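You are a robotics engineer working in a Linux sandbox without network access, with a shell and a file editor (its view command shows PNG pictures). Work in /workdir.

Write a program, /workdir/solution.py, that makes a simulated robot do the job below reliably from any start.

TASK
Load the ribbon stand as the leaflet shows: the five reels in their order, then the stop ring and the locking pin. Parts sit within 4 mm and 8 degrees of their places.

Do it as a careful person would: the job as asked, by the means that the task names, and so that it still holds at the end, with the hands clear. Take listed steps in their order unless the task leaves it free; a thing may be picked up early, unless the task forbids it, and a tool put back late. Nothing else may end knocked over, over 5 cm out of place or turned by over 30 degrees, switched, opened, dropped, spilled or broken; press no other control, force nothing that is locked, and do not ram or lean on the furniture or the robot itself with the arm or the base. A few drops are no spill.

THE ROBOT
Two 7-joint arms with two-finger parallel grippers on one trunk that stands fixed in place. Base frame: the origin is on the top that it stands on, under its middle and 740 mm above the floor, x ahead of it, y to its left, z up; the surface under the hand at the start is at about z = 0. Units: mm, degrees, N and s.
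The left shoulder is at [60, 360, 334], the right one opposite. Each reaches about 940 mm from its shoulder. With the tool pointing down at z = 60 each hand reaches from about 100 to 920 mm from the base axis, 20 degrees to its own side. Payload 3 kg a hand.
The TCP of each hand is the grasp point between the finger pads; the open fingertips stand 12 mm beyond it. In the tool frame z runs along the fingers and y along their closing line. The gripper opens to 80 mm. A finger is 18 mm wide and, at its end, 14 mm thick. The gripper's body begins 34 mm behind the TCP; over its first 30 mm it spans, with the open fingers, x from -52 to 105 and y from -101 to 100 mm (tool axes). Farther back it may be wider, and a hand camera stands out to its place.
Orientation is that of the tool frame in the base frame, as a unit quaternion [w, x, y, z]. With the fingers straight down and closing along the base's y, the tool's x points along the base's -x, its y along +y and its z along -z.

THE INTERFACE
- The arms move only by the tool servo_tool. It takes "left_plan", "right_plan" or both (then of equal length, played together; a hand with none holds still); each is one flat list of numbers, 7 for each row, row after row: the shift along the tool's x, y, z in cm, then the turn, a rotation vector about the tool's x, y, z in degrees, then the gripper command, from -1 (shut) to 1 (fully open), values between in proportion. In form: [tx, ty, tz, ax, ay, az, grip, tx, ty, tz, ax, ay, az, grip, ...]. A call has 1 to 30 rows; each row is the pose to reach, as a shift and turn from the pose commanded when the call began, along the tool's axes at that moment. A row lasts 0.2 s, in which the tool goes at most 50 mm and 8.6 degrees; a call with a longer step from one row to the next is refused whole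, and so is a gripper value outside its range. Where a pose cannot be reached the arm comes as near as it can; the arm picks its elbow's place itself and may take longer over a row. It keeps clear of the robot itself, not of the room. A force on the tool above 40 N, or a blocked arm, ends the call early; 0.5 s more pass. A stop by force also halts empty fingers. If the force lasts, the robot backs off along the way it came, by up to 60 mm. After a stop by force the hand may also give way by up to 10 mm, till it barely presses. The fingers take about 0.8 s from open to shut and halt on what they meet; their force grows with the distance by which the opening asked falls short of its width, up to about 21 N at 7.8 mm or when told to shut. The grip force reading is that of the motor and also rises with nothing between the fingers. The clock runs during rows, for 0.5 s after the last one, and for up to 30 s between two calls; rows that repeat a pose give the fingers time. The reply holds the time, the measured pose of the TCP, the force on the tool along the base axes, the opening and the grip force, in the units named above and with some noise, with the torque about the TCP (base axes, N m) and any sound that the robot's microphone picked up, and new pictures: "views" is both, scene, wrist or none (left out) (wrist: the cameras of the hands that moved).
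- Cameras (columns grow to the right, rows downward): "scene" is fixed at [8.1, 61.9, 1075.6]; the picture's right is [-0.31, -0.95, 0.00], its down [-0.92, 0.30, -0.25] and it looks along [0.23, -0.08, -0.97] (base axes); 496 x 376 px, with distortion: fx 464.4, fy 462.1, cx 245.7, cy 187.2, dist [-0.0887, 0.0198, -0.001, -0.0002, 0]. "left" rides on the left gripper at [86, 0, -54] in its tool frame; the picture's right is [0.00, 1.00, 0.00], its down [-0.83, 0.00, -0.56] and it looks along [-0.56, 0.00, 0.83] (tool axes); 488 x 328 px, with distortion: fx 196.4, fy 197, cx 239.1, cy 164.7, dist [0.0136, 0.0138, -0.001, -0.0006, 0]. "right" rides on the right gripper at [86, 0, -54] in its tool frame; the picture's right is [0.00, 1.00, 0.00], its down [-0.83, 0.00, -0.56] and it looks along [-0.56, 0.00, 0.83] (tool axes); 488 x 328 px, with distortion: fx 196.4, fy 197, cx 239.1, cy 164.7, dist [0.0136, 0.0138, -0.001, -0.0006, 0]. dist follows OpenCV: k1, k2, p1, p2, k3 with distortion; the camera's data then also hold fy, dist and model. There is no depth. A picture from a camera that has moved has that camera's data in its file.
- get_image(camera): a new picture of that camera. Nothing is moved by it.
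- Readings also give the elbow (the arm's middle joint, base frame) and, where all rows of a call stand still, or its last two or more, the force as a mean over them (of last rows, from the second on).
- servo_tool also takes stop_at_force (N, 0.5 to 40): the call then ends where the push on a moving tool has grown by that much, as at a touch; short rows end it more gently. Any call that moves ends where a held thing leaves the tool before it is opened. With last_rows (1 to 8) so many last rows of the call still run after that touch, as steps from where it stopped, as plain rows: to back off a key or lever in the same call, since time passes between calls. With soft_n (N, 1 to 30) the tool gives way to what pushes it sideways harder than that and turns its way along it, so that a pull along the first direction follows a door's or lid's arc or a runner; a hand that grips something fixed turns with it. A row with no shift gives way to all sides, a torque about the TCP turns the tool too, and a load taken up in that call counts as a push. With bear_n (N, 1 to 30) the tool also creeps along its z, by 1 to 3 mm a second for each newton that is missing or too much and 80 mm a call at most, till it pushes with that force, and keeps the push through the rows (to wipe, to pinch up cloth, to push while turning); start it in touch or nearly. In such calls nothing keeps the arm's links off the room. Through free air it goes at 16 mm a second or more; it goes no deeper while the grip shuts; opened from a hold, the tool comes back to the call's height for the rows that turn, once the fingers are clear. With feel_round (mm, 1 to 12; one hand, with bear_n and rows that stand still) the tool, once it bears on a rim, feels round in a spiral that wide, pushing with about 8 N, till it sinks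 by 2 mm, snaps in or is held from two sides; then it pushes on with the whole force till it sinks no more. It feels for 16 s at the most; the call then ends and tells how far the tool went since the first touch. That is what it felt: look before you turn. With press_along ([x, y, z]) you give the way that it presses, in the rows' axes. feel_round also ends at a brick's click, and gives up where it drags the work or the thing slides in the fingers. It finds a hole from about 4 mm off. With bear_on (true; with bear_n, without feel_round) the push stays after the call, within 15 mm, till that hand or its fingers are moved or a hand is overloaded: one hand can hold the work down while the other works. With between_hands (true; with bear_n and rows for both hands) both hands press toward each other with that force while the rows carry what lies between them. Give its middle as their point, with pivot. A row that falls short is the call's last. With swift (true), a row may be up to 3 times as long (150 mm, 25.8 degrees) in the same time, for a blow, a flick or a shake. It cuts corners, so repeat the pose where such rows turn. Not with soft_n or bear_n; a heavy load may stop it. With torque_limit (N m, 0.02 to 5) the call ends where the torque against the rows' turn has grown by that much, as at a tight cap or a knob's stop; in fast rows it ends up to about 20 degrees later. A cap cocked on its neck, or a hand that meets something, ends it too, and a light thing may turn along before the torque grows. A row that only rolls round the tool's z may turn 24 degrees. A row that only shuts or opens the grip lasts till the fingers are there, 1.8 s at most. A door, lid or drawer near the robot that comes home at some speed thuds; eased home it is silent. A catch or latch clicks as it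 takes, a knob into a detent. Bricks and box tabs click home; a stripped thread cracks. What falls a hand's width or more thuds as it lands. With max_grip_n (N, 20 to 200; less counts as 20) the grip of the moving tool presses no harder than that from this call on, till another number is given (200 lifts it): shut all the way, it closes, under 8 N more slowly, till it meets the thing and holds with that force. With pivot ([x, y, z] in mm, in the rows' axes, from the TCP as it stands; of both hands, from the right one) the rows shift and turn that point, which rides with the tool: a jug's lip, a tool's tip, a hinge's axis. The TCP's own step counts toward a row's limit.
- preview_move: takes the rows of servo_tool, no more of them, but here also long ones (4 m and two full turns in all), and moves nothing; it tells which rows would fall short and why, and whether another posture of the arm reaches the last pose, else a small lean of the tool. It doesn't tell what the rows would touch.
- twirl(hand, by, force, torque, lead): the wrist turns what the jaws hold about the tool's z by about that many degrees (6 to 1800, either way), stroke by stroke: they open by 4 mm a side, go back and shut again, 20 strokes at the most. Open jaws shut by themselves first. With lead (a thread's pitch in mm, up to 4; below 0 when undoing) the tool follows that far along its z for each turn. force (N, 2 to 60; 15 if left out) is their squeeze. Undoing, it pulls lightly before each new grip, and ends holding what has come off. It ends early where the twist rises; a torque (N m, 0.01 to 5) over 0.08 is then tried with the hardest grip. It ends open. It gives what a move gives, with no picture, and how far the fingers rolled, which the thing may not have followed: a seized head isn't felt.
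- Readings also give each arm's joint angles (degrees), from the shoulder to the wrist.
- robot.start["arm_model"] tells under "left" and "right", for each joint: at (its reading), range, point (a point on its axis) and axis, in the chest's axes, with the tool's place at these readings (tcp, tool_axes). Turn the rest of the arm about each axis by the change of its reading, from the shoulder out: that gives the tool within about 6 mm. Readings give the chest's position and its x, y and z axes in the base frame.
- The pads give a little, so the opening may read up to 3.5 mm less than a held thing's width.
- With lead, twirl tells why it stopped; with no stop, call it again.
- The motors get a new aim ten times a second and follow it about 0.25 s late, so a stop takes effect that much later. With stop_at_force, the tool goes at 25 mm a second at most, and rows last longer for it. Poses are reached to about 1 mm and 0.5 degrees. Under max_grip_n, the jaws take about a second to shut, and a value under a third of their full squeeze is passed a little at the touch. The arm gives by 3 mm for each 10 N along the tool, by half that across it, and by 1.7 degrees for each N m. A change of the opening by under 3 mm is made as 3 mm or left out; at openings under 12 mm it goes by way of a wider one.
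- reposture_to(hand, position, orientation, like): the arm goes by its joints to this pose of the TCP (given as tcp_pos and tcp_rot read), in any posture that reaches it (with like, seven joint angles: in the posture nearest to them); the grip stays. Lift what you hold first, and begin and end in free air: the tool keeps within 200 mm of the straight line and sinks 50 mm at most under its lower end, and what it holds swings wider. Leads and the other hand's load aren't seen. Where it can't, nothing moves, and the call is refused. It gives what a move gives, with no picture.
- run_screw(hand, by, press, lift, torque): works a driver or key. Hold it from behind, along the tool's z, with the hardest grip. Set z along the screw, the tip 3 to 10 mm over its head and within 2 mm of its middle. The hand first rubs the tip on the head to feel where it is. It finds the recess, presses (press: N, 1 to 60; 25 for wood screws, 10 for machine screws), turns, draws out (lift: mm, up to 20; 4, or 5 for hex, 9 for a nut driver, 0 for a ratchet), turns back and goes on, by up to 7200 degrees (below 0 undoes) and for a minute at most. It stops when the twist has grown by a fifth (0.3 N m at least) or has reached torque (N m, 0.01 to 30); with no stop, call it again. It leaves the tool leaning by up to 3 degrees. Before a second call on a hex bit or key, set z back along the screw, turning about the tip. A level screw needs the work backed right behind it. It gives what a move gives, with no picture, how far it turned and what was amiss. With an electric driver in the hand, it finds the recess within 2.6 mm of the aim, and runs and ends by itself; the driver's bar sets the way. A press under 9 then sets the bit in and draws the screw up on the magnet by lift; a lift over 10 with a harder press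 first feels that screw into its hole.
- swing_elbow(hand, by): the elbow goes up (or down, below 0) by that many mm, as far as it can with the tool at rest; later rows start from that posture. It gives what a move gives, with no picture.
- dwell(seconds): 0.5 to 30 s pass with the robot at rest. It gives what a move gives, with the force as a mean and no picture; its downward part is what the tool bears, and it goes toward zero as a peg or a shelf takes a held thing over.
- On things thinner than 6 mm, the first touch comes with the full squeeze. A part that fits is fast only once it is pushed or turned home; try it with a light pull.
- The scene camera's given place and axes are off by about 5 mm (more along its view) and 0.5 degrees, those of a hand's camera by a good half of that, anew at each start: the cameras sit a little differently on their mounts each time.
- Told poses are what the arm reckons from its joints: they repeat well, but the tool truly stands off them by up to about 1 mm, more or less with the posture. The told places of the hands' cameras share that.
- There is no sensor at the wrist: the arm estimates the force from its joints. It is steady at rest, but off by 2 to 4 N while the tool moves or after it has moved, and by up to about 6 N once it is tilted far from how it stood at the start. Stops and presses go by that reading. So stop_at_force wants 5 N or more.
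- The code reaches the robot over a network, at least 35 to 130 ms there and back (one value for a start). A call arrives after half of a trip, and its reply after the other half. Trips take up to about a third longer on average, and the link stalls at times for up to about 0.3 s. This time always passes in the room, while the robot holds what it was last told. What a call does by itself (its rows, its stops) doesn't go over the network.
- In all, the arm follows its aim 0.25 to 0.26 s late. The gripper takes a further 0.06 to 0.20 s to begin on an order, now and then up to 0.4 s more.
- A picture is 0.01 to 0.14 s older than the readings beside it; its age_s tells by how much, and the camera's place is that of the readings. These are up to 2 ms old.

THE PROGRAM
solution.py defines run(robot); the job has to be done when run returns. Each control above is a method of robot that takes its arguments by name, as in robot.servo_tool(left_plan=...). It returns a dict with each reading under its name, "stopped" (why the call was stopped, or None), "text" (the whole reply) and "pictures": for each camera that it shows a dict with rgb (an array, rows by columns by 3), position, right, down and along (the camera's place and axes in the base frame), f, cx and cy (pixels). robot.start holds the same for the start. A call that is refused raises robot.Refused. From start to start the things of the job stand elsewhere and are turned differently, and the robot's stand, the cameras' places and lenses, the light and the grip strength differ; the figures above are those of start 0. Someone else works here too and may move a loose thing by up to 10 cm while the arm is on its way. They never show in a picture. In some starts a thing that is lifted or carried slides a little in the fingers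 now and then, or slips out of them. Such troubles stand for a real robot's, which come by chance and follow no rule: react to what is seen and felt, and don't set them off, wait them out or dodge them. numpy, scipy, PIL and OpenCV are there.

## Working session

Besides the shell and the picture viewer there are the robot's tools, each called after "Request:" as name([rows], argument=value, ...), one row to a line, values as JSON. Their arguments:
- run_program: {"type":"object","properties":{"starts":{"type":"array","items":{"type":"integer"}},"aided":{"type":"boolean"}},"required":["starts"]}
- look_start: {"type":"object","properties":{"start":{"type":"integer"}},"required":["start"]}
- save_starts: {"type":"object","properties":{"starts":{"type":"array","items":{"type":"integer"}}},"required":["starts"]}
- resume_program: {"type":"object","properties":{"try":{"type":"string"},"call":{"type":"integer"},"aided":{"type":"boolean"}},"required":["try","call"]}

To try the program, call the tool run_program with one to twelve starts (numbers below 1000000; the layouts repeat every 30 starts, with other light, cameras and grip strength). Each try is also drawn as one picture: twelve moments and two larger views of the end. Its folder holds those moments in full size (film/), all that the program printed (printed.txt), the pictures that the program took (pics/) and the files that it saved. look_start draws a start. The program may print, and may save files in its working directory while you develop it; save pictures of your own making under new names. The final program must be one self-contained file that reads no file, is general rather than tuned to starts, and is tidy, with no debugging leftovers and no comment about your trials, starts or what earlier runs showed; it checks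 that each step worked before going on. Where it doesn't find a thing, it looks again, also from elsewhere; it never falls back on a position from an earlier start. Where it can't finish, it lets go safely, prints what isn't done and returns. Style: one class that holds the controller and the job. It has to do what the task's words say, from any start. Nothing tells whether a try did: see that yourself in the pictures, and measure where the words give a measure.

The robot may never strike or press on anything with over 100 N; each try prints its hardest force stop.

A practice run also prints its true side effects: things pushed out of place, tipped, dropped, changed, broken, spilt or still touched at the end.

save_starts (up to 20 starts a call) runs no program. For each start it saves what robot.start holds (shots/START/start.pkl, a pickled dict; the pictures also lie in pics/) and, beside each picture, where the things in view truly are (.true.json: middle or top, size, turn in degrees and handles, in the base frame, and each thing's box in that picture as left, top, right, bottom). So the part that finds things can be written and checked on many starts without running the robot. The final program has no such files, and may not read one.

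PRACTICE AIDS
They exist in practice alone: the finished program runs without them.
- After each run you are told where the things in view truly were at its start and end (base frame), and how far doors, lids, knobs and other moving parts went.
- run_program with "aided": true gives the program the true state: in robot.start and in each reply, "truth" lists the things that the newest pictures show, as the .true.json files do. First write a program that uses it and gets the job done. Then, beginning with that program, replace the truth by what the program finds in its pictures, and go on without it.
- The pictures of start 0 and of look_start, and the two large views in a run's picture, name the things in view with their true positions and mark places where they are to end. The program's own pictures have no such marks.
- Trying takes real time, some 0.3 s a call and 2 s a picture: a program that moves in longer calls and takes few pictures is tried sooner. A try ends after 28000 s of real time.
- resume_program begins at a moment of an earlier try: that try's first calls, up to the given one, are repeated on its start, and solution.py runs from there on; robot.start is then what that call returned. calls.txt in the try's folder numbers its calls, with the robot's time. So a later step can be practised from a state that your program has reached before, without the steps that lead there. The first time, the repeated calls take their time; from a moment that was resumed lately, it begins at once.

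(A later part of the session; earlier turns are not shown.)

```bash
cd /workdir && cat src/e_job.py
```

```text
# ---------------------------------------------------------------- the controller and the job

HANDS = ("left", "right")
HOVER = 175.0               # height of the tool on its way, clear of the loaded stand
RESTS = [np.eye(4), turn("y", 90)]      # a part rests with its axis level or upright
LIFT = shift(z=18)          # how a part is first raised, before the hand draws back with it
TOUCH = 6.0                 # force that ends a careful move
FORK, ASTRIDE = 22.0, 13.0  # openings with which the fingers straddle the rod, and the top of a part
ARM_GAP, MAST_GAP = 70, 15  # room that an arm leaves to the other arm and to the camera's mast
LOOSE, FURNITURE = (2, 2, 2, 0, 6, 6), (6, 6, 1, 0.2, 0.2, 3)       # how far a fit may shift and turn a thing
HELD, SLIDING, LEANING = (2, 0.3, 2, 0, 3, 1), (4, 0.7, 0.7, 0, 1.4, 1.4), (2, 3, 3, 0, 6, 6)
POKES = [(0, 0), (1.4, 0), (-1.4, 0), (2.8, 0), (-2.8, 0), (0.7, 1.1), (0.7, -1.1), (-0.7, 1.1), (-0.7, -1.1)]
VIEWPOINTS = [{"right": ((345, -400, 0), (345, -130, 0)), "left": ((345, 380, 0), (345, 130, 0))},
              {"right": ((430, -500, 40), (400, -60, -25)), "left": ((400, 400, -40), (400, 40, 25))},
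              {"right": ((260, -560, -60), (300, -220, 60)), "left": ((330, 330, 50), (300, 200, -60))}]


class Loader:
    def __init__(self, robot):
        self.robot = robot
        self.reading = robot.start
        chest = shift(*robot.start["chest position"])
        chest[:3, :3] = np.transpose(robot.start["chest axes"])
        self.arms = {hand: make_arm(robot.start["arm_model"][hand], chest) for hand in HANDS}
        self.cameras = {}
        for self.hand in HANDS:
            told = inv(self.tool()) @ told_eye(robot.start["pictures"][self.hand])
            self.cameras[self.hand] = Record(told=told, place=told, gains=np.ones(3, np.float32))
        self.chance = np.random.default_rng(0)
        self.openings = {hand: 80.0 for hand in HANDS}
        self.hand = None            # the hand that is away from its parking place
        self.load = None            # the part that it holds, with its frame in the tool
        self.way_out = None         # a pose that it has to go back through before it may rise
        self.overview = []          # the views of the last survey of the table
        self.viewpoints = itertools.cycle(VIEWPOINTS)
        self.stale = True           # whether the table has to be surveyed before anything else
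        self.setbacks = 0           # how often something went wrong with the part at hand
        self.stand, self.leaflet, self.boards = ribbon_stand(), leaflet(), [parts_board(), parts_board()]
        self.pin = locking_pin()
        self.parts = [reel(name) for name in REELS] + [stop_ring(), self.pin]
        self.fixed = [box((-2000, -2000, -200), (2000, 2000, 0))] + MAST + self.arms["left"].base + self.arms["right"].base
        self.bounds = [box((100, -900, 0), (900, 900, 300))]    # unknown ground, until it has been looked at

    # ------------------------------------------------------------ moving

    def tool(self):
        w, x, y, z = self.reading[self.hand + "_tcp_rot"]
        frame = shift(*self.reading[self.hand + "_tcp_pos"])
        frame[:3, :3] = Rotation.from_quat([x, y, z, w]).as_matrix()
        return frame

    def joints(self, hand):
        return np.array(self.reading[hand + "_joint angles"])

    def width(self):
        return self.reading[self.hand + "_gripper_width"]

    def command(self, control, **arguments):
        """Run a control; returns why it stopped early, if it did."""
        self.reading = control(**arguments)
        if self.load and self.width() < self.load.width - 4:
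            lost, self.load, self.stale = self.load, None, True
            lost.part.pose = None
            self.set_fingers(lost.width + 3)
            raise RuntimeError(f"the {lost.part.name} slipped out of the fingers")
        return self.reading["stopped"]

    def servo(self, steps, **options):
        grip = self.openings[self.hand] / 40 - 1
        plan = [float(value) for step in steps for value in (*step[:3] / 10, *step[3:], grip)]
        return self.command(self.robot.servo_tool, **{self.hand + "_plan": plan}, **options)

    def glide(self, goal, touch=None, stride=5.0):
        """Go straight toward the goal; returns whether something stopped the tool."""
        step = step_between(self.tool(), goal)
        if norm(step[3:]) > 25:
            raise RuntimeError("the hand would have to turn too far this near to things")
        count = min(30, int(max(norm(step[:3]) / (stride if touch else 25), norm(step[3:]) / 6)) + 1)
        options = {"stop_at_force": touch} if touch else {}
        return bool(self.servo([step * k / count for k in range(1, count + 1)], **options))

    def move(self, goal, touch=None):
        """Go straight to the goal, and make up what is missing."""
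        for _ in range(3):
            if self.glide(goal, touch):
                raise RuntimeError("the hand met something on its way")
            if np.abs(step_between(self.tool(), goal)).max() < 1.8:
                return
        raise RuntimeError("the hand fell short of its goal")

    def set_fingers(self, opening):
        self.openings[self.hand] = min(80.0, opening)
        self.servo([np.zeros(6)] * 2)

    def withdraw(self):
        """Draw the hand back the way that it came in, and up."""
        if self.way_out is not None:
            self.move(self.way_out)
        self.way_out = None
        if self.tool()[2, 3] < HOVER - 5:
            self.move(raised(self.tool(), HOVER))

    def solids(self, *ignored):
        things = [self.stand, self.leaflet] + self.boards + self.parts
        ignored += (self.load.part,) if self.load else ()
        return [solid for item in things if item.pose is not None and not any(item is other for other in ignored)
                for solid in placed(item.pose, item.solids)]

    def room(self, *ignored):
        return self.fixed + self.bounds + self.solids(*ignored)

    def riding(self):
        """The balls that cover the working hand and its load."""
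        balls = hand_balls(self.width())
        return np.vstack([balls, part_balls(self.load.part, self.load.frame)]) if self.load else balls

    def clearance(self, hand, joints, balls, solids):
        """At each posture, the least gaps that an arm has to spare: to the other arm, and to the solids."""
        other = HANDS[hand == "left"]
        resting = self.joints(other) if hand == self.hand else PARKED
        around, girths = arm_balls(self.arms[other], resting, hand_balls(80)[-9:])
        centres, radii = arm_balls(self.arms[hand], joints, balls)
        between = (norm(centres[..., None, :] - around, axis=-1) - girths).min(-1) - ARM_GAP - radii
        far = centres[..., 6:, :]
        gaps = np.minimum(distance(solids, far), distance(MAST, far) - MAST_GAP) - radii[6:]
        return np.stack([between.min(-1), gaps.min(-1)], -1)

    def posture_for(self, hand, poses):
        """The easiest clear posture from which the tool can be led through the poses: (cost, joints)."""
        arm = self.arms[hand]
        tracks = postures_along(arm, poses)
        if len(tracks):
            between, gaps = self.clearance(hand, tracks, hand_balls(0)[-9:] * [1, 1, 1, 0.5], self.room()).min(1).T
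            now = self.joints(hand) if hand == self.hand else PARKED
            costs = strain(arm, tracks) + np.abs(tracks[:, 0] - now).max(1) / 400
            costs += np.maximum(0, 15 - gaps) / 10 + np.maximum(0, 10 - between) / 4 + 8 * (between < 0)
            costs += (self.setbacks / 3 if hand == self.hand else 0.3) + self.chance.uniform(0, self.setbacks / 2)
            costs[(gaps < 0) | (between < -ARM_GAP / 2)] = np.inf
            if costs.min() < np.inf:
                return costs.min(), tracks[costs.argmin(), 0]
        return np.inf, None

    def route(self, goal):
        """Postures that lead to the goal when the joints turn evenly from one to the next."""
        arm, start = self.arms[self.hand], self.joints(self.hand)
        balls, solids = self.riding(), self.room()
        ends = np.array([start, goal])
        spare = self.clearance(self.hand, ends, balls, solids) - 1
        lowest = min(HOVER, *tool_at(arm, ends)[:, 2, 3]) - 15

        def clear(first, last):
            line = np.linspace(first, last, int(np.abs(last - first).max() / 4) + 2)
            margins = np.minimum([0, 12], (spare + np.abs(line[:, None] - ends).max(2)[..., None] / 3).min(1))
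            return tool_at(arm, line)[:, 2, 3].min() > lowest and np.all(self.clearance(self.hand, line, balls, solids) > margins)

        return find_way(start, goal, clear, arm.limits, self.chance)

    def swing(self, joints, splits=2):
        """Turn the working arm's joints to a posture; a refused move is tried again in halves."""
        tool = tool_at(self.arms[self.hand], joints)
        x, y, z, w = Rotation.from_matrix(tool[:3, :3]).as_quat()
        try:
            if self.command(self.robot.reposture_to, hand=self.hand, position=tool[:3, 3].tolist(),
                            orientation=[w, x, y, z], like=joints.tolist()):
                raise RuntimeError("the arm met something on its way")
        except self.robot.Refused:
            if not splits:
                raise
            for half in ((self.joints(self.hand) + joints) / 2, joints):
                self.swing(half, splits - 1)

    def travel(self, hand, goal):
        """Bring an arm to a posture through free air, with the other one parked."""
        if self.hand not in (hand, None):
            self.travel(self.hand, PARKED)
        self.hand = hand
        for target in self.route(goal):
            start = self.joints(hand)
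            count = int(np.ceil(np.max((np.abs(target - start) - 1) / [50, 50, 50, 50, 70, 70, 330])))
            for joints in np.linspace(start, target, count + 1)[1:]:
                self.swing(joints)

    # ------------------------------------------------------------ choosing grips

    def seat(self, part):
        """A part's place on the stand, with x along the way that it goes in."""
        if part is self.pin:
            return self.stand.pose @ shift(CROSS_HOLE, 0, ROD_HEIGHT + ROD_RADIUS + PIN_SHOULDER + 0.5) @ turn("y", 90)
        before = sum(other.width for other in itertools.takewhile(lambda other: other is not part, self.parts))
        return self.stand.pose @ shift(POST_FACE + before + part.width / 2, 0, ROD_HEIGHT) @ turn("z", 180)

    def depth(self, part):
        """How far a part travels from its first touch of the rod to its place."""
        if part is self.pin:
            return PIN_TIP - PIN_SHOULDER
        return ROD_TIP - (inv(self.stand.pose) @ self.seat(part))[0, 3] + part.width / 2

    def shortfall(self, part, pose):
        """How far a part at this pose still has to go to its place."""
        return -(inv(self.seat(part)) @ pose)[0, 3]

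    @staticmethod
    def swept(poses, balls, solids):
        """The least gap between the solids and balls that ride through the poses."""
        frames = [poses[0][None]]
        for start, end in zip(poses, poses[1:]):
            step = step_between(start, end)
            frames.append(start @ nudge(np.linspace(step, 0 * step, int(norm(step[:3]) / 15) + 1, endpoint=False)))
        return (distance(solids, carry(np.concatenate(frames), balls[:, :3])) - balls[:, 3]).min()

    @staticmethod
    def approach(tool):
        near = tool @ shift(z=-55 if tool[2, 2] < -0.55 else -90)
        return [raised(near, max(HOVER, near[2, 3] + 30)), near, tool]

    def grips(self, part):
        """Ways to hold a part so that it can go onto the stand; the upright ones cost least."""
        pin = part is self.pin
        pitches = (90, 75, 60, 50, 45, 40, 35, 30) if pin else (0, 12, 25, 35, 45)
        ways = (0,) if pin else (0, 180)
        grips = []
        for face, side, pitch, roll in itertools.product(ways, ways, pitches, range(0, 360, 12)):
            frame = levelled(part.pose @ turn("z", face)) @ turn("x", roll)
            grip = shift(-3 * pin) @ turn("y", -pitch) @ DOWN @ turn("z", side)
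            lean = np.degrees(np.arccos(np.clip(-(frame @ grip)[2, 2], -1, 1)))
            aslant = np.degrees(np.arcsin(min(1, abs(frame[2, 1]))))
            if lean < 53:
                cost = (lean / 30) ** 2 + (abs(90 * pin - pitch) / 30) ** 2 + aslant / 12 + side / 120
                grips.append(Record(cost=cost, key=(pitch, side), frame=frame, tool=frame @ grip, span=2 * part.radius))
        return grips

    def make_room(self, part, tool, span, margin=2.0):
        """The opening, and the tool raised a little if need be, with which the fingers fit round a part."""
        solids = self.room(part)
        rises = np.arange(0, (9.5 if part is self.pin else 12.5) - margin / 2, 0.5)
        for slack in (16, 10, 6):
            balls = hand_balls(span + slack)
            points = carry(tool, balls[:, :3]) + rises[:, None, None] * [0, 0, 1]
            fits = np.flatnonzero((distance(solids, points) - balls[:, 3]).min(1) > margin)
            if len(fits):
                higher = shift(z=rises[fits[0]]) @ tool
                if self.swept(self.approach(higher), balls, solids) > margin:
                    return span + slack, higher
        return None, None

    def plan_pick(self, part, grips, sequel):
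        """The best hand and grip; sequel(hand, grip, held) is the cost of what is then done with the part."""
        best = Record(cost=np.inf)
        for grip in sorted(grips, key=lambda grip: grip.cost):
            if grip.cost + 1 >= best.cost:
                break
            opening, tool = self.make_room(part, grip.tool, grip.span)
            if tool is None:
                continue
            held = inv(tool) @ grip.frame
            if self.swept([LIFT @ pose for pose in self.approach(tool)], part_balls(part, held), self.room(part)) < -1:
                continue
            for hand in HANDS:
                cost = grip.cost + (grip.span + 16 - opening) / 8 + sequel(hand, grip, held)
                if cost < best.cost:
                    extra, joints = self.posture_for(hand, self.approach(tool) + [raised(tool, HOVER)])
                    if cost + extra < best.cost:
                        best = Record(cost=cost + extra, hand=hand, joints=joints, grip=grip, opening=opening)
        return best

    def tool_for(self, part, grip, short):
        """The tool's pose when a part, with the tool at grip in its frame, is that far short of its place."""
        return self.seat(part) @ shift(-short) @ grip

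    def plan_way_in(self, hands, part, grips, opening, start, end):
        """The best hand and grip, given as (cost, tool in the part's frame), to lead a part along its way in."""
        best = Record(cost=np.inf)
        solids, balls = self.room(part), hand_balls(opening)
        for cost, grip in sorted(grips, key=lambda pair: pair[0]):
            if cost + 0.5 > best.cost:
                break
            first, last = self.tool_for(part, grip, start), self.tool_for(part, grip, end)
            out = last @ shift(z=-part.radius - 15)
            poses = [raised(first, max(HOVER, first[2, 3] + 40)), first, last, out, raised(out, HOVER)]
            for hand in hands if self.swept(poses, balls, solids) > 0.5 else ():
                extra, joints = self.posture_for(hand, poses)
                if cost + extra < best.cost:
                    best = Record(cost=cost + extra, hand=hand, joints=joints, grip=grip, end=end)
        return best

    def plan_mount(self, hand, part, held):
        """The best way to put the held pin into its hole, or to hang another part on the rod's end."""
        if abs(held[1, 0]) > 0.3:
            return Record(cost=np.inf)
        if part is self.pin:
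            rolls, end = [(abs(np.sin(np.radians(roll))), roll) for roll in range(0, 360, 15)], 0
        else:
            rolls, end = [(abs(roll) / 15, roll) for roll in range(-45, 46, 15)], self.depth(part) - part.width - 8
        grips = [(cost, turn("x", roll) @ inv(held)) for cost, roll in rolls]
        return self.plan_way_in([hand], part, grips, 2 * part.radius + 7, self.depth(part) + 15, end)

    def plan_push(self, part):
        """The best way to bring the fingertips against the back of a part that is on the rod."""
        if part is self.pin:
            tips = [(0, turn("x", roll) @ turn("y", -90) @ DOWN @ shift(z=-12)) for roll in range(0, 360, 45)]
        else:
            hidden = 2 * (part.radius < self.parts[0].radius)       # from the post's side, behind the reels
            tips = [(abs(roll) / 15 + abs(pitch - 12) / 20 + hidden * (side == 0),
                     turn("x", roll) @ turn("y", -pitch) @ DOWN @ shift(-9, 0, -10) @ turn("z", side))
                    for roll in (0, 15, -15, 30, -30) for pitch in (12, 0, 25, 40) for side in (0, 180)]
        grips = [(cost, shift(-part.width / 2) @ tool) for cost, tool in tips]
        return self.plan_way_in(HANDS, part, grips, FORK * (part is not self.pin), self.shortfall(part, part.pose) + 8, 0)

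    def plan_fetch(self, part):
        costs = {}

        def sequel(hand, grip, held):
            if (hand, grip.key) not in costs:
                costs[hand, grip.key] = self.plan_mount(hand, part, held).cost
            return costs[hand, grip.key]

        return self.plan_pick(part, self.grips(part), sequel)

    def rough_grips(self, part):
        """Ways to take a part from above, good enough to move it to a better spot."""
        lying = abs(part.pose[2, 0]) < 0.7
        frame = levelled(part.pose @ turn("z", 180 * (part is not self.pin and part.pose[2, 0] > 0)))
        points = carry(part.pose, part.centres)
        yaws = np.arange(0, 360, 90 if lying and part is not self.pin else 10)
        grips = []
        for yaw, pitch, aside in itertools.product(yaws, (0, 20, -20, 35, -35, 50, -50, 65, -65), (0, 3, -3, 6, -6)):
            tool = shift(*frame[:3, 3]) @ turn("z", heading(frame) + yaw) @ shift(aside) @ turn("y", pitch) @ DOWN
            x, y, _ = carry(inv(tool), points).T
            between = y[np.abs(x) < 11]
            if np.ptp(between) > np.ptp(y[np.abs(x) < 5]) + 3:
                continue
            aslant, endwise = np.abs(np.sin(np.radians([2 * yaw, yaw]))) * lying
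            cost = abs(pitch) / 15 + abs(aside) / 4 + 4 * aslant + (6 if part is self.pin else 1) * endwise
            grips.append(Record(cost=cost, key=(yaw, pitch), frame=frame, span=np.ptp(between),
                                tool=tool @ shift(y=(between.min() + between.max()) / 2)))
        return sorted(grips, key=lambda grip: grip.cost)

    def openness(self, part, points):
        """For points on the table: how far the nearest thing is, and how much room a hand has there in all."""
        room, headroom = (distance(self.room(part)[1:], points * [1, 1, 0] + [0, 0, height]) for height in (8, 148))
        return room, np.minimum(room, 80) + np.minimum(headroom, 170) / 2

    def free_spots(self, part, attitude):
        """Resting poses on the open table in this attitude, the roomiest and most central first."""
        ground = np.array([(x, y, 0.0) for x in range(200, 600, 20) for y in range(-600, 601, 20)])
        room, worth = self.openness(part, ground)
        spots = []
        for k in np.argsort(norm(ground - [400, 0, 0], axis=1) / 10 - worth):
            if room[k] > part.radius + 25 and all(norm(ground[k] - other) > 70 for other in spots):
                spots.append(ground[k])
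        rest = shift(z=-carry(attitude, part.centres)[:, 2].min()) @ attitude
        return [shift(*spot[:2]) @ turn("z", yaw + 45 * k) @ rest for k, spot in enumerate(spots[:14]) for yaw in (0, 90, 180, 270)]

    def plan_set_down(self, hand, part, held, spots):
        """The best of the spots, given as (cost, pose), for a hand to put a held part down on."""
        best = Record(cost=np.inf)
        for (cost, spot), roll in itertools.product(spots, (0, 30, -30, 60, -60)):
            tool = spot @ turn("x", roll) @ inv(held)
            cost += (np.degrees(np.arccos(np.clip(-tool[2, 2], -1, 1))) / 30) ** 2
            if cost + 0.5 < best.cost and tool[2, 2] < -0.35:
                tool = self.make_room(part, tool, np.ptp(carry(held, part.centres)[:, 1]))[1]
                if tool is not None:
                    extra, joints = self.posture_for(hand, [raised(tool, HOVER), tool])
                    if cost + extra < best.cost:
                        best = Record(cost=cost + extra, joints=joints, tool=tool)
        return best

    def good_spots(self, part):
        """Free spots, as (cost, pose), from which the part could be taken to the stand."""
        now, found = part.pose, []
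        for attitude in RESTS[:1] if part is self.pin else RESTS:
            rated = ((self.plan_fetch(part).cost, part.pose) for part.pose in self.free_spots(part, attitude))
            found += itertools.islice((spot for spot in rated if spot[0] < np.inf), 8)
        part.pose = now
        return sorted(found, key=lambda spot: spot[0])

    def plan_shift(self, part, spots):
        costs = {}

        def sequel(hand, grip, held):
            if (hand, grip.key) not in costs:
                costs[hand, grip.key] = self.plan_set_down(hand, part, held, spots).cost - spots[0][0]
            return costs[hand, grip.key]

        return self.plan_pick(part, self.rough_grips(part) + self.grips(part), sequel)

    def pulls(self, part):
        """Shifts that bring a part to more open ground, as (gain, heading, shift)."""
        solids, balls, start = self.room(part)[1:], part_balls(part, np.eye(4)), shift(z=2) @ part.pose
        gap, before = min(0, self.swept([start], balls, solids)), self.openness(part, start[:3, 3])[1]
        for way, length in itertools.product(heading(start) + np.arange(0, 360, 15), (40, 65, 90)):
            pull = shift(*turn("z", way)[:3, 0] * length)
            gain = self.openness(part, (pull @ start)[:3, 3])[1] - before - length / 8
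            if gain > 0 and self.swept([start, pull @ start], balls, solids) > gap - 1:
                yield gain, way, pull

    @staticmethod
    def tips_over(part, yaw, pitch):
        """The tool's pose with the fingertips just above a part's top."""
        aside = part.radius / 2 * np.sin(np.radians(pitch))
        tool = shift(*part.pose[:3, 3]) @ turn("z", yaw) @ shift(aside) @ turn("y", pitch) @ DOWN @ shift(z=-12)
        rises = np.arange(50.0)
        tips = carry(tool, hand_balls(ASTRIDE)[:18, :3]) + rises[:, None, None] * [0, 0, 1]
        touching = distance(placed(part.pose, part.solids), tips).min(1) < 2
        return shift(z=np.max(rises * touching) + 1.5) @ tool

    def plan_drag(self, part):
        """The best way to draw a hemmed-in part out with the fingertips on its top, or astride the pin's head."""
        if part is self.pin:
            yaws, pitches = (90, 270) if abs(part.pose[2, 0]) < 0.4 else (), (0, 15, -15, 30, -30)
        else:
            yaws, pitches = (0, 90, 180, 270), range(-60, 61, 15)
        solids, balls, grips = self.room(part), hand_balls(ASTRIDE), []
        for (gain, way, pull), yaw, pitch in itertools.product(self.pulls(part), yaws, pitches):
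            tool = self.tips_over(part, way + yaw, pitch)
            low = shift(z=-4) @ tool
            if self.swept([low, pull @ low, pull @ self.approach(low)[1]], balls, solids) > 1:
                grips.append(Record(cost=max(3, 8 - gain / 15) + abs(pitch) / 15, key=(way, pitch), frame=part.pose,
                                    tool=tool, span=ASTRIDE - 16, pull=pull))
        return self.plan_pick(part, grips, lambda hand, grip, held: self.posture_for(hand, [grip.pull @ grip.tool])[0])
```

```bash
cd /workdir && cat src/f_job.py src/g_job.py
```

```text
    # ------------------------------------------------------------ looking

    def look(self):
        """A view from the working hand; what it holds is found anew in it."""
        picture = self.robot.get_image(camera=self.hand)["pictures"][self.hand]
        view = make_view(picture, self.cameras[self.hand], self.width())
        if self.load:
            part = self.load.part
            slides = [shift(x, 0, z) for x in (0, 6, -6, 12, -12) for z in (0, 6, 12, 18, 24, -6)]
            pose = self.locate(part, [view], HELD, view.tool @ slides @ self.load.frame)
            if pose is None:
                self.command(self.robot.dwell, seconds=1.0)     # empty fingers close meanwhile
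                raise RuntimeError(f"the {part.name} is not seen well in the fingers")
            self.load.frame = inv(view.tool) @ pose
            view.fingers += placed(pose, part.solids)
        return view

    def riders(self, item):
        return [part for part in self.parts if part.on_rod and item is self.stand]

    def put(self, item, pose):
        """Note where a thing is; the stand takes what hangs on its rod along."""
        for part in self.riders(item):
            part.pose = pose @ inv(item.pose) @ part.pose
        item.pose = pose

    def floor(self, points):
        """The height of the table, a board or the stand's base under each point."""
        slabs = [placed(item.pose, item.solids[:1]) for item in self.boards + [self.stand]]
        return np.max([2 * slab[0].half[2] * (distance(slab, points * [1, 1, 0] + [0, 0, 6]) < 0) for slab in slabs], 0)

    def sight(self, item, view, anywhere=False):
        """A view, its evidence for a thing, and how deep it sees; a wide search blanks out the known things."""
        known = self.room(item, *self.riders(item))
        depths = depth_map(view, view.fingers + known)
        if anywhere:
            ground = placed(shift(z=0 if item.colour == PLY else 22), self.fixed[:1])
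            depths[depth_map(view, known) < depth_map(view, ground) - 0.1] = 0
        return view, evidence(view, item), depths

    def locate(self, item, views, play, seeds=None):
        """Fit a thing to the views, from seed poses or from anywhere; None if they don't bear the fit out."""
        anywhere = seeds is None
        sights = [self.sight(item, view, anywhere) for view in views]

        def worth(poses, count):
            agree, area = agreement(item, poses, sights, count)
            if play is LOOSE:
                lowest = carry(poses, item.centres[item.spots[:120]])[..., 2].min(1)
                astray = np.abs(lowest - np.clip(lowest, -1, self.floor(poses[:, :3, 3]) + 1))
                agree -= area * astray / 10
            return agree

        if anywhere:
            seeds = seeds_in(item, sights, (5, 50) if item.is_part else (0, 0), self.chance)
        if len(seeds) < 1 + anywhere:
            return None
        spread = np.where(np.array(play) > 1.5, play, 0)
        if anywhere:
            starts = [climb(some @ rest, worth, 3 * spread, 10, self.chance)
                      for rest in RESTS[:1 + item.is_part] for some in (seeds[::2], seeds[1::2])]
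        else:
            starts = [seeds[0], climb(np.array(seeds), worth, spread, 7, self.chance)]
        trials = [settled(item, start, self.floor(start[:3, 3])) for start in starts if play is LOOSE]
        trials += [(start, play) for start in starts]
        riders = self.riders(item)
        others = self.fixed + self.solids(item, *riders)
        riding = [solid for part in riders for solid in placed(inv(item.pose) @ part.pose, part.solids)]
        reaches = (8, 5, 3, 2, 1.5, 1.2) if anywhere and play is FURNITURE else (4, 3, 2, 1.5, 1.2)
        fits = [fit_edges(item, start, views, others + placed(start, riding), leeway, reaches) for start, leeway in trials]
        poses, shares = map(np.array, zip(*fits))
        agree = agreement(item, poses, sights)[0]
        best = np.argmax(shares - np.linspace(0, 0.1, len(fits)) - item.is_part * (agree < 0.75 * agree.max()))
        pose, share = poses[best], shares[best]
        (ag,), (ar,) = agreement(item, pose[None], sights); self.last = (share, ag / max(ar, 1), ar, [round(float(f[1]), 2) for f in fits]+agree.round().tolist())   # DEV
        if share < 0.42 or not borne_out(item, pose, sights):
            return None
        return shift(z=max(0, -carry(pose, item.centres)[:, 2].min())) @ pose if play is LOOSE else pose

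    def search(self, item, views):
        """Look for a thing round about where it was last seen, in the way that suits it."""
        if not item.is_part:
            steps = self.chance.uniform(-1, 1, (300, 6)) * [110, 110, 0, 0, 0, 25] * np.linspace(0, 1, 300)[:, None] ** 0.5
            return self.locate(item, views, FURNITURE, grounded(item.pose) @ nudge(steps))
        if not item.on_rod:
            return self.locate(item, views, LOOSE, [levelled(item.pose)])
        seeds = [self.seat(item) @ shift(-short) for short in np.arange(0, self.depth(item) - item.width / 2, 2.0)]
        return self.locate(item, views, LEANING if item is self.pin else SLIDING, seeds)

    def track(self, item, views):
        """Fit a thing anew; if it is not about where it was thought to be, the plan for it is void."""
        before, pose = item.pose, self.search(item, views)
        if pose is None or not borne_out(item, pose, [self.sight(item, views[-1])]):
            pose = self.search(item, views[-1:])
        if pose is None and item.is_part and not item.on_rod:
            pose = self.locate(item, views[-1:], LOOSE)
        if pose is None:
            self.stale = True
            raise RuntimeError(f"the {item.name} is not seen where it was")
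        self.put(item, pose)
        change = step_between(before, aimed(shift(*(pose - before)[:3, 3]) @ before, pose[:3, 0]))
        if norm(change[:3]) > 15 or norm(change[3:]) > 12:
            raise RuntimeError(f"the {item.name} has moved")

    def mind_neighbours(self, part, view):
        """Before the hand goes down to a part, make sure of the bigger things round it."""
        for item in self.boards + [self.leaflet]:
            if 0 < distance(placed(shift(z=part.pose[2, 3] - 8) @ item.pose, item.solids), part.pose[:3, 3]) < 60:
                pose = self.locate(item, self.overview + [view], FURNITURE, [item.pose])
                item.pose = item.pose if pose is None else grounded(pose)
        shown = agreement(self.stand, self.stand.pose[None], [self.sight(self.stand, view)])[1][0]
        if shown > 5000 and self.setbacks < 2:
            pose = self.locate(self.stand, [view], FURNITURE, [self.stand.pose])
            if pose is None or norm((pose - self.stand.pose)[:3, 3]) > 20:
                self.stale = True
                raise RuntimeError("the stand is not seen where it was")

    def overlook(self, hand, viewpoints):
        """Views of the table from high above."""
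        views = []
        for x, y, yaw in viewpoints:
            _, joints = self.posture_for(hand, [shift(x, y, 380) @ turn("z", 180 + yaw) @ turn("y", -28) @ DOWN])
            if joints is not None:
                self.travel(hand, joints)
                if not self.load and self.width() < 75:
                    self.set_fingers(80.0)
                views.append(self.look())
        camera = self.cameras[hand]
        if views and camera.place is camera.told:
            calibrate(camera, views, self.width())
            views = [make_view(view.picture, camera, self.width()) for view in views]
        return views

    def survey(self):
        """Look over the table, each time from other places, and find everything anew."""
        viewpoints = next(self.viewpoints)
        hands = [self.hand] if self.load else sorted(HANDS, key=lambda hand: hand != self.hand)
        views = [view for hand in hands for view in self.overlook(hand, viewpoints[hand])]
        if not views:
            raise RuntimeError("the table could not be looked over")
        self.take_stock(views)

    def take_stock(self, views):
        if not self.overview:
            right, left, ahead = table_ends(views)
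            self.bounds = [box((ahead, -2000, 0), (2000, 2000, 2000)), box((-2000, left, 0), (2000, 2000, 2000)),
                           box((-2000, -2000, 0), (2000, right, 2000))]
        for item in [self.leaflet] + self.boards + [self.stand]:
            pose = self.search(item, views) if self.overview else None
            if pose is None and (item is self.stand or not self.overview):
                pose = self.locate(item, views, FURNITURE)
                if pose is None:
                    raise RuntimeError(f"the {item.name} was not found")
            if pose is not None:
                self.put(item, grounded(pose))
        if not self.overview:
            order = reel_order(views, self.leaflet.pose)
            self.parts[:len(order)] = sorted(self.parts[:len(order)], key=lambda part: order.index(part.colour))
        self.overview = views
        waiting = [part for part in self.parts if not part.home]
        for part in waiting[1:] if self.load else waiting:
            for on_rod in (part.on_rod, not part.on_rod) if part is waiting[0] else (False,):
                part.on_rod = on_rod
                part.pose = self.search(part, views) if on_rod else self.locate(part, views, LOOSE)
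                if part.pose is not None:
                    break
                part.on_rod = False
        self.stale = False

    # ------------------------------------------------------------ handling

    def close_in(self, part, plan):
        """Bring the open hand by sight to its grip on a part; returns the part's frame in the tool."""
        planned, views = part.pose, []
        self.travel(plan.hand, plan.joints)
        self.set_fingers(plan.opening)
        for stage in (1, 2, 2):
            views.append(self.look())
            self.track(part, views)
            if stage == 1:
                self.mind_neighbours(part, views[0])
            pose = aimed(shift(*(part.pose - planned)[:3, 3]) @ planned, part.pose[:3, 0])
            change = pose @ inv(planned)
            opening, tool = self.make_room(part, change @ plan.grip.tool, plan.grip.span, margin=1.0)
            if tool is None:
                raise RuntimeError(f"there is no room for the fingers round the {part.name}")
            if opening < self.openings[self.hand]:
                self.set_fingers(opening)
            self.move(self.approach(tool)[stage], TOUCH + 2)
            self.way_out = self.approach(tool)[1]
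        return inv(self.tool()) @ change @ plan.grip.frame

    def drag(self, part, plan):
        """Draw a part along with the fingertips, from where they first touch it."""
        self.close_in(part, plan)
        if not self.glide(shift(z=-12) @ self.tool(), TOUCH, stride=1):
            raise RuntimeError(f"the fingertips did not meet the {part.name}")
        start, press = self.tool(), shift(z=0.5 if part is self.pin else -1.0)
        self.glide(plan.grip.pull @ press @ start, TOUCH + 4, stride=2)
        part.pose = shift(*(self.tool() - start)[:2, 3]) @ part.pose
        self.way_out = self.approach(self.tool())[1]
        self.withdraw()

    def pick(self, part, plan):
        """Take a part and lift it."""
        frame = self.close_in(part, plan)
        opening = self.openings[self.hand]
        self.set_fingers(0.0)
        if abs(self.width() - plan.grip.span + 1) > 4:
            self.set_fingers(opening)
            raise RuntimeError(f"the fingers did not close on the {part.name}")
        if abs(frame[1, 0]) < 0.3:
            frame = aimed(shift(y=-frame[1, 3]) @ frame, frame[:3, 0] * [1, 0, 1])
        self.load = Record(part=part, frame=frame, width=self.width(), setbacks=self.setbacks)
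        self.way_out = LIFT @ self.way_out
        self.move(LIFT @ self.tool(), touch=15)
        self.withdraw()

    def release(self):
        """Let go of the load where it is and draw the hand back."""
        part, width = self.load.part, self.load.width
        part.pose, self.load = self.tool() @ self.load.frame, None
        self.way_out = self.tool() @ shift(z=-part.radius - 15)
        for slack in (3, 8):        # barely open, the fingers steady it while it settles
            self.set_fingers(width + slack)
        self.withdraw()

    def set_down(self, spots):
        """Put the load on one of the spots, or else on any free one."""
        part, held = self.load.part, self.load.frame
        plan = self.plan_set_down(self.hand, part, held, spots)
        if plan.cost == np.inf:
            attitude = self.tool() @ held
            attitude[:3, 3] = 0
            plan = self.plan_set_down(self.hand, part, held, [(0, spot) for spot in self.free_spots(part, attitude)])
        if plan.cost == np.inf:
            raise RuntimeError(f"there is no spot for the {part.name}")
        self.travel(self.hand, plan.joints)
        self.move(shift(z=30) @ plan.tool, touch=TOUCH + 2)
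        self.glide(shift(z=-12) @ plan.tool, TOUCH, stride=1.5)
        self.release()

    def line_up(self, part, plan, gaps):
        """Bring the load by sight ever nearer to the start of its way in; returns the grip that it has."""
        self.travel(self.hand, plan.joints)
        planned, views = self.load.frame, []
        for gap in gaps:
            views.append(self.look())
            self.track(self.stand, views)
            slide = step_between(planned, self.load.frame)
            if norm(slide[:3]) > 5 or norm(slide[3:]) > 8:
                raise RuntimeError(f"the {part.name} has slid in the fingers")
            grip = plan.grip @ planned @ inv(self.load.frame)
            self.move(self.tool_for(part, grip, self.depth(part) + gap), TOUCH + 2)
            self.way_out = self.tool_for(part, grip, self.depth(part) + gaps[0])
        return grip

    def hang(self, part, plan):
        """Slip the load onto the rod's end, and let go once the rod is felt to bear it."""
        grip = self.line_up(part, plan, (15, 4))
        self.glide(self.tool_for(part, grip, plan.end), min(12 + 3 * self.setbacks, 18), stride=2.5)
        if self.shortfall(part, self.tool() @ self.load.frame) > self.depth(part) - part.width / 2 - 8:
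            raise RuntimeError(f"the {part.name} did not go onto the rod")
        if not self.glide(shift(z=-9) @ self.tool(), TOUCH, stride=1):
            raise RuntimeError(f"the rod does not bear the {part.name}")
        part.on_rod = True
        self.release()

    def insert_pin(self, plan):
        """Set the pin into its hole; a miss is made up mostly along the line of sight, where the camera sees worst."""
        pin, depth = self.pin, self.depth(self.pin)
        grip = self.line_up(pin, plan, (15, 7, 3))
        sightline = (self.tool() @ self.cameras[self.hand].place - self.seat(pin))[:2, 3]
        x, y = sightline / norm(sightline)
        for along, across in POKES:
            aside = shift(along * x - across * y, along * y + across * x)
            if along or across:
                self.move(aside @ self.tool_for(pin, grip, depth + 4))
            met = self.glide(aside @ self.tool_for(pin, grip, -4), TOUCH, stride=1)
            if met and self.shortfall(pin, self.tool() @ self.load.frame) < depth / 2:
                pin.on_rod = True
                return self.release()
            self.move(shift(z=self.tool_for(pin, grip, depth + 4)[2, 3] - self.tool()[2, 3]) @ self.tool())
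        raise RuntimeError("the pin did not go into its hole")

    def push_home(self, part):
        """See whether a part on the rod is in its place; if it is not, push it there with the fingertips."""
        plan = self.plan_push(part)
        if plan.cost == np.inf:
            raise RuntimeError(f"the {part.name} cannot be reached on the rod")
        self.travel(plan.hand, plan.joints)
        self.set_fingers(FORK)
        views = [self.look()]
        self.track(self.stand, views)
        self.track(part, views)
        short = self.shortfall(part, part.pose)
        if short < 2.5:
            self.stand = joined(self.stand, part, inv(self.stand.pose) @ self.seat(part))
            part.home, part.on_rod, part.pose = True, False, None
            return
        if part is self.pin:
            self.set_fingers(0.0)
        self.move(self.tool_for(part, plan.grip, short + 8), TOUCH + 2)
        if not self.glide(self.tool_for(part, plan.grip, 4), TOUCH + 2):
            self.glide(self.tool_for(part, plan.grip, -3), TOUCH, stride=1)
        part.pose = self.tool() @ inv(plan.grip)
        self.way_out = self.tool_for(part, plan.grip, self.shortfall(part, part.pose) + 8)
        self.withdraw()

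    def fetch(self, part):
        """Take a part so that it can go onto the stand; one that lies awkwardly is first moved to a better spot."""
        plan = self.plan_fetch(part)
        spots = [spot for spot in self.good_spots(part) if spot[0] < plan.cost - 3] if plan.cost > 10 else []
        detour = self.plan_shift(part, spots) if spots else Record(cost=np.inf)
        drag = self.plan_drag(part) if plan.cost > 12 else Record(cost=np.inf)
        if drag.cost < detour.cost:
            self.drag(part, drag)
        elif detour.cost < np.inf:
            self.pick(part, detour)
            self.set_down(spots)
        elif plan.cost < np.inf:
            self.pick(part, plan)
        else:
            self.stale = True
            raise RuntimeError(f"no grip can bring the {part.name} to the stand")

    def mount(self, part):
        """Put the load on the stand; if that can't be done as it is held, put it down to be taken anew."""
        plan = self.plan_mount(self.hand, part, self.load.frame)
        by_the_tips = norm(self.load.frame[:3, 3]) > 14
        if plan.cost == np.inf or by_the_tips or self.setbacks > self.load.setbacks + 3:
            self.set_down(self.good_spots(part))
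        elif part is self.pin:
            self.insert_pin(plan)
        else:
            self.hang(part, plan)

    # ------------------------------------------------------------ the job

    def advance(self):
        """Take the next step with the first part that is not in its place."""
        part = next(part for part in self.parts if not part.home)
        self.withdraw()
        if self.stale:
            self.survey()
        elif self.load:
            self.mount(part)
        elif part.pose is None:
            self.stale = True
            raise RuntimeError(f"the {part.name} was not found")
        elif part.on_rod:
            self.push_home(part)
        else:
            self.fetch(part)
        if part.home:
            self.setbacks = 0

    def park_both(self):
        for self.hand in HANDS:
            self.move(raised(self.tool(), 400))
        for self.hand in HANDS:
            self.travel(self.hand, PARKED)

    def work(self):
        self.park_both()
        for _ in range(120):
            if all(part.home for part in self.parts):
                return
            try:
                self.advance()
            except (RuntimeError, self.robot.Refused) as trouble:
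                self.setbacks += 1
                print(f"Setback: {trouble}.")
                if self.setbacks > 12:
                    return

    def clear_away(self):
        """Put down whatever is still held, and take the hand away."""
        self.withdraw()
        if self.load:
            self.set_down([])
        self.travel(self.hand, PARKED)

    def run(self):
        for stage in (self.work, self.clear_away):
            try:
                stage()
            except (RuntimeError, self.robot.Refused) as trouble:
                print(f"Stopped: {trouble}.")
        missing = [part.name for part in self.parts if not part.home]
        print("Not in place: " + ", ".join(missing) + "." if missing else "The stand is loaded.")


def run(robot):
    Loader(robot).run()
```

```bash
cd /workdir && cat src/log.py src/resume.py src/spy.py src/truth.py devlib.py feas.py ed.py
```

```text
np.set_printoptions(suppress=True,linewidth=200,precision=1)
def logged(L,robot):
    def wrap(name,after=None,before=None):
        f=getattr(L,name)
        def g(*a,**k):
            if before: before(*a,**k)
            r=f(*a,**k)
            if after: after(r,*a,**k)
            return r
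        setattr(L,name,g)
    def located(P,item,views,play,seeds=None):
        kind={id(LOOSE):'loose',id(FURNITURE):'furn',id(HELD):'held',id(SLIDING):'rod',id(LEANING):'rod'}[id(play)]+('*' if seeds is None else '')
        if kind.endswith('*') and P is not None and not robot.truth: return
        sh,ra,ar,fits=getattr(L,'last',(0,0,0,0)); msg='   [%d] %s %s n%d share %.2f ratio %.2f area %d %s'%(len(robot.calls),kind,item.name,len(views),sh,ra,ar,[float(f) for f in fits] if fits else '')
        if P is None: msg+=' REJECTED'
        elif seeds is not None and kind!='rod': msg+=' d%s'%step_between(seeds[0],P)
        elif kind=='rod': msg+=' seat%s'%step_between(L.seat(item),P)
        t=robot.truth.get(true_name(item))
        if P is not None and t and item.name not in('board','leaflet'):
            c=(P@shift(PIN_TIP-23))[:3,3] if item is L.pin else (P@shift(z=59))[:3,3] if item is L.stand else P[:3,3]
            msg+=' ERR%s'%(c-t['centre'])+(' yaw %.1f'%((heading(P)-t['yaw']+180)%360-180) if item is L.stand else ' tilt %.1f/%d'%(np.degrees(np.arccos(np.clip(-P[2,0],-1,1))),t['tilt']))
        print(msg)
    wrap('locate',located)
    def felt(r,goal,touch=None,stride=5.):
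        if touch and (r or stride<5):
            print('   [%d] glide %s left %s force %s'%(len(robot.calls),'STOP' if r else 'ok',(goal-L.tool())[:3,3],np.array(L.reading[L.hand+'_ft_force'])))
    wrap('glide',felt)
    def head(name):
        def f(*a):
            msg='[%d] t%.0f %s'%(len(robot.calls),L.reading['time'],name)
            for x in a:
                if hasattr(x,'name'): msg+=' '+x.name
                elif hasattr(x,'cost'):
                    msg+=' %s cost %.1f'%(x.hand,x.cost)
                    if hasattr(x,'opening'): msg+=' key %s open %.0f tool z %s'%(np.array(x.grip.key),x.opening,x.grip.tool[:3,2]*10)
            print(msg)
        return f
    for n in 'drag survey pick hang insert_pin push_home set_down release clear_away'.split(): wrap(n,before=head(n))
    def snap():
        import copy
        d={k:v for k,v in vars(L).items() if not callable(v) and k not in('robot','overview','viewpoints','reading')}
        d=copy.deepcopy(d); d['overview']=L.overview; d['reading']={k:v for k,v in L.reading.items() if k!='pictures'}; STATES[len(robot.calls)+BASE]=d
    wrap('advance',before=snap)
    return L
STATES={}; BASE=0
def save_states():
    for d in STATES.values():
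        for v in d['overview']: v.maps=None; v.image=v.image.astype(np.float16)
    pickle.dump(STATES,open('states.pkl','wb'))
def body(robot):
    L=logged(Loader(robot),robot)
    try: L.run()
    finally: save_states(); pickle.dump([(it.name,it.pose) for it in [L.leaflet]+L.boards+[L.stand]+L.parts],open('world.pkl','wb'))
run=spied(body)
import builtins
_log=[]
def print(*a):
    s=' '.join(map(str,a)); _log.append(s); open('log.txt','a').write(s+'\n')
    if s.startswith(('Setback','Stopped','Not in','The stand is','Traceback','real')): builtins.print(s)


def resumed(robot):
    global BASE
    import os
    path,call=open('/workdir/resume.txt').read().split(); BASE=int(call)
    L=Loader.__new__(Loader); vars(L).update(pickle.load(open(path+'/states.pkl','rb'))[BASE]); L.robot=robot; L.viewpoints=itertools.cycle(VIEWPOINTS[1:]+VIEWPOINTS[:1])
    for v in L.overview: v.image=v.image.astype(np.float32); v.maps=likeness(v.image)
    L.park_both=lambda: None
    L=logged(L,robot)
    try: L.run()
    finally: save_states()
run=spied(resumed)


import pickle, time, traceback
class Spy:
    def __init__(s,robot):
        s.r=robot; s.start=robot.start; s.Refused=robot.Refused; s.calls=[]; s.truth={}; s.boards=[]; s.note(robot.start)
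    def note(s,rep):
        for t in rep.get('truth') or []:
            if t['name']=='parts board':
                s.boards=[b for b in s.boards if norm(np.subtract(b['centre'],t['centre']))>120]+[t]
            else: s.truth[t['name']]=t
    def __getattr__(s,name):
        f=getattr(s.r,name)
        def g(**kw):
            try: rep=f(**kw)
            except s.Refused as e:
                s.calls.append((name,kw,str(e))); print('REFUSED',name,e); raise
            s.calls.append((name,kw,rep)); s.note(rep)
            if rep.get("stopped") and "as much as was asked" not in rep["stopped"]: print('  [%d] stopped:'%len(s.calls),rep['stopped'][:200])
            elif 'out of reach' in rep.get('text',''): print('  [%d] text:'%len(s.calls),[l for l in rep['text'].splitlines() if 'out of reach' in l])
            return rep
        return g
    def save(s): pickle.dump((s.start,s.calls),open('calls.pkl','wb'))
def spied(body):
    def run(robot):
        spy=Spy(robot); t=time.time(); c=time.process_time()
        try: body(spy)
        except Exception: print(traceback.format_exc())
        spy.save(); print('real %.0f cpu %.0f calls %d pics %d'%(time.time()-t,time.process_time()-c,len(spy.calls),sum(c[0]=='get_image' for c in spy.calls)))
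    return run
def true_pose(t):
    n=t['name']; c=t['centre']
    if n=='ribbon stand': return shift(c[0],c[1],c[2]-59)@turn('z',t['yaw'])
    if n=='parts board': return shift(c[0],c[1],0)@turn('z',t['yaw']+90)
    if n=='stand leaflet': return shift(c[0],c[1],0)@turn('z',t['yaw']+90)@shift(-96)
    if n=='locking pin': return shift(*c)@turn('z',t['yaw']-90)@turn('y',90-t['tilt'])@shift(-(PIN_TIP-23))
    return shift(*c)@turn('z',t['yaw']+90)@turn('y',90-t['tilt'])
def true_name(item): return {'stand':'ribbon stand','leaflet':'stand leaflet','board':'parts board'}.get(item.name,item.name.replace(' reel',' ribbon reel'))

import pickle,json,time,sys,glob,os
def source(files='a_space b_shapes c_vision d_arm e_job f_job g_job'.split()):
    import os
    return ''.join(open(f'/workdir/src/{f}.py').read() for f in files if os.path.exists(f'/workdir/src/{f}.py'))
exec(compile(source(),'/workdir/built.py','exec')); open('/workdir/built.py','w').write(source())
from mont import mont
exec(open('/workdir/src/truth.py').read())
def view_of(pic,tool=np.eye(4),opening=80,mount=np.eye(4)):
    told=inv(tool)@told_eye(pic); v=make_view(pic,Record(told=told,place=told@mount,gains=np.ones(3,np.float32)),opening); v.rgb=pic['rgb']; return v
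def grid_rays(v,sc=2):
    H,W=v.image.shape[:2]; uv=np.stack(np.meshgrid((np.arange(W*sc)+.5)/sc-.5,(np.arange(H*sc)+.5)/sc-.5),-1)
    K=np.array([[v.focal[0],0,v.centre[0]],[0,v.focal[1],v.centre[1]],[0,0,1]])
    p=cv2.undistortPoints(uv.reshape(-1,1,2),K,np.array(v.dist)).reshape(uv.shape)
    return np.dstack([p,np.ones(p.shape[:2])])@v.eye[:3,:3].T
def big(v,sc=2): return cv2.resize(v.rgb[:,:,::-1],None,fx=sc,fy=sc,interpolation=cv2.INTER_CUBIC)
def overlay(v,solids,sc=2,im=None,col=(255,0,255)):
    im=big(v,sc) if im is None else im; R=grid_rays(v,sc)
    for s in solids:
        m=np.isfinite(first_hit([s],v.eye[:3,3],R)).astype(np.uint8); im[(m-cv2.erode(m,np.ones((3,3))))>0]=col
    return im
def run_dir(d,s=None): return sorted(glob.glob('/workdir/runs/%s_start%s'%('*' if d is None else '%03d'%d,'*' if s is None else s)))[0]
def calls_of(d,s=None): return pickle.load(open(run_dir(d,s)+'/calls.pkl','rb'))
def load_run(d,s=None,mounts=None):
    st,C=calls_of(d,s); last=st; V=[]
    for i,(n,k,r) in enumerate(C):
        if isinstance(r,str): continue
        if n=='get_image':
            h=k['camera']
            if h=='scene': continue
            w,x,y,z=last[h+'_tcp_rot']; T=shift(*last[h+'_tcp_pos']); T[:3,:3]=Rotation.from_quat([x,y,z,w]).as_matrix()
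            v=view_of(r['pictures'][h],T,last[h+'_gripper_width'],nudge((mounts or {}).get(h,np.zeros(6)))); v.hand=h; v.call=i+1; v.width=last[h+'_gripper_width']; v.pic=r['pictures'][h]
            v.truth={t['name']:t for t in r.get('truth') or []}; v.boards=[t for t in r.get('truth') or [] if t['name']=='parts board']; V.append(v)
        elif 'time' in r: last=r
    return V
def show(v,item,pose,others=[],sc=4,half=60,im=None):
    pts,uv,n,ln=outline(item,pose,v,others); im=big(v,sc) if im is None else im
    for p in uv: cv2.circle(im,tuple(np.round(((p+.5)*sc-.5)*16).astype(int)),16,(255,0,255),-1,cv2.LINE_AA,4)
    if not half: return im
    c=np.clip(uv.mean(0) if len(uv) else v.centre,half,np.array(v.image.shape[1::-1])-half).astype(int)
    return im[(c[1]-half)*sc:(c[1]+half)*sc,(c[0]-half)*sc:(c[0]+half)*sc]

def tool_of(r,h):
    w,x,y,z=r[h+'_tcp_rot']; T=shift(*r[h+'_tcp_pos']); T[:3,:3]=Rotation.from_quat([x,y,z,w]).as_matrix(); return T
def cal_run(d,s=None):
    """views of a run, calibrated as the program does"""
    st,C=calls_of(d,s); V=load_run(d,s); cams={}
    for h in HANDS:
        told=inv(tool_of(st,h))@told_eye(st['pictures'][h]); cam=cams[h]=Record(told=told,place=told,gains=np.ones(3,np.float32))
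        f=f'/workdir/v/cam_{run_dir(d,s).split("start")[-1]}_{h}.pkl'
        if os.path.exists(f): cams[h]=pickle.load(open(f,'rb')); continue
        cam.share=calibrate(cam,[make_view(v.pic,cam,v.width) for v in V[:4] if v.hand==h],80.); pickle.dump(cam,open(f,'wb'))
    for v in V: vars(v).update(vars(make_view(v.pic,cams[v.hand],v.width)))
    return V,cams,st
PAL=np.array([(0,0,255),(0,215,255),(0,140,0),(200,120,255),(255,60,0),(0,60,130),(0,255,150),(0,130,255),(150,200,235),(40,40,40),(255,255,255),(0,0,0),(170,200,150)],np.float32)
def classes(v):
    m=v.maps.copy(); m[WHITE]=0; m[BRASS]*=.45; return (PAL[m.argmax(0)]*m.max(0)[...,None]+(1-m.max(0)[...,None])*np.array([128,0,128])).astype(np.uint8)
def world(s,upto=0):
    st,C=calls_of(None,s); L=Loader(Record(start=st)); L.reading=dict(st)
    for h in HANDS: L.reading[h+'_joint angles']=PARKED
    P,L.bounds=pickle.load(open(f'/workdir/v/world{s}.pkl','rb'))
    for it,p in zip([L.leaflet]+L.boards+[L.stand]+L.parts,P): it.pose=p
    for p in L.parts: p.pose=shift(z=max(0,-carry(p.pose,p.centres)[:,2].min()))@p.pose
    for p in L.parts[:upto]: L.stand=joined(L.stand,p,inv(L.stand.pose)@L.seat(p)); p.pose=None; p.home=True
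    return L
def plot(L,extra=[]):
    xs,ys=np.arange(760,-100,-2.),np.arange(620,-620,-2.); G=np.dstack(np.meshgrid(xs,ys,[0.],indexing='ij')); im=np.full(G.shape[:2]+(3,),255,np.uint8)
    for z,c in ((8,(150,200,235)),(40,(120,120,120)),(100,(60,60,60))): im[distance(L.room()[1:],G+[0,0,z])<0]=c
    for p in L.parts:
        if p.pose is not None:
            for q in carry(p.pose,p.centres[::3]): cv2.circle(im,(int((620-q[1])/2),int((760-q[0])/2)),0,PAL[p.colour].tolist())
    return im
def state(d,s,call,hand,upto,load=None):
    """offline Loader at a call of a run"""
    L=world(s,upto); st,C=calls_of(d,s); L.reading=[r for n,k,r in C[:call] if not isinstance(r,str) and 'left_tcp_pos' in r][-1]; L.hand=hand
    if load is not None:
        p=L.parts[upto]; L.load=Record(part=p,frame=load,width=L.width(),setbacks=0)
    return L
def restored(d,s,call):
    path=run_dir(d,s); st,C=pickle.load(open(path+'/calls.pkl','rb')); S=pickle.load(open(path+'/states.pkl','rb'))
    L=Loader(Record(start=st)); vars(L).update(S[call]); L.C=C
    for v in L.overview: v.image=v.image.astype(np.float32); v.maps=likeness(v.image)
    return L
from devlib import *
np.set_printoptions(suppress=True,linewidth=190,precision=1)
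starts=eval(sys.argv[1]); moved=len(sys.argv)>2; rng=np.random.default_rng(int(sys.argv[2]) if moved else 0)
for s in starts:
    L=world(s)
    if moved:
        for k in range(500):
            Q=L.stand.pose@nudge(np.r_[rng.uniform(60,100)*circle()[rng.integers(48)],0,0,0,rng.uniform(-15,15)])
            if distance(L.room(L.stand)[1:],carry(Q,L.stand.centres)).min()>5: L.stand.pose=Q; break
    t=time.process_time(); out='%d %s yaw %.0f:'%(s,L.stand.pose[:2,3],heading(L.stand.pose))
    for p in L.parts:
        plan=L.plan_fetch(p); out+=' %s%.1f'%(plan.hand[0] if plan.cost<np.inf else '',plan.cost)
        if plan.cost>10:
            spots=[x for x in L.good_spots(p) if x[0]<plan.cost-3]; d=L.plan_shift(p,spots) if spots else None
            out+='(detour %s -> %s)'%(d and '%.1f'%d.cost+(' %s %s o%.0f'%(d.hand,np.array(d.grip.key),d.opening) if d.cost<np.inf else ''),spots and '%.1f %s n%d'%(spots[0][0],spots[0][1][:2,3],len(spots)))
        elif p is L.pin: out+=str(plan.grip.key)
        if p is L.pin and plan.cost>12: d=L.plan_drag(p); out+=" drag %.1f"%d.cost+(" %s %s"%(d.grip.key,d.grip.pull[:2,3]) if d.cost<np.inf else "")
        if plan.cost<np.inf: L.hand=plan.hand
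        p.pose=L.seat(p)@shift(-(L.depth(p)-p.width-8)*(p is not L.pin)); p.on_rod=True; q=L.plan_push(p); out+='/%.1f'%q.cost
        L.stand=joined(L.stand,p,inv(L.stand.pose)@L.seat(p)); p.pose=None; p.on_rod=False
    print(out,'t%.0f'%(time.process_time()-t),flush=True)
def sub(f,a,b):
    p=f'/workdir/src/{f}.py'; s=open(p).read(); assert s.count(a)==1,(f,a,s.count(a)); open(p,'w').write(s.replace(a,b))
```

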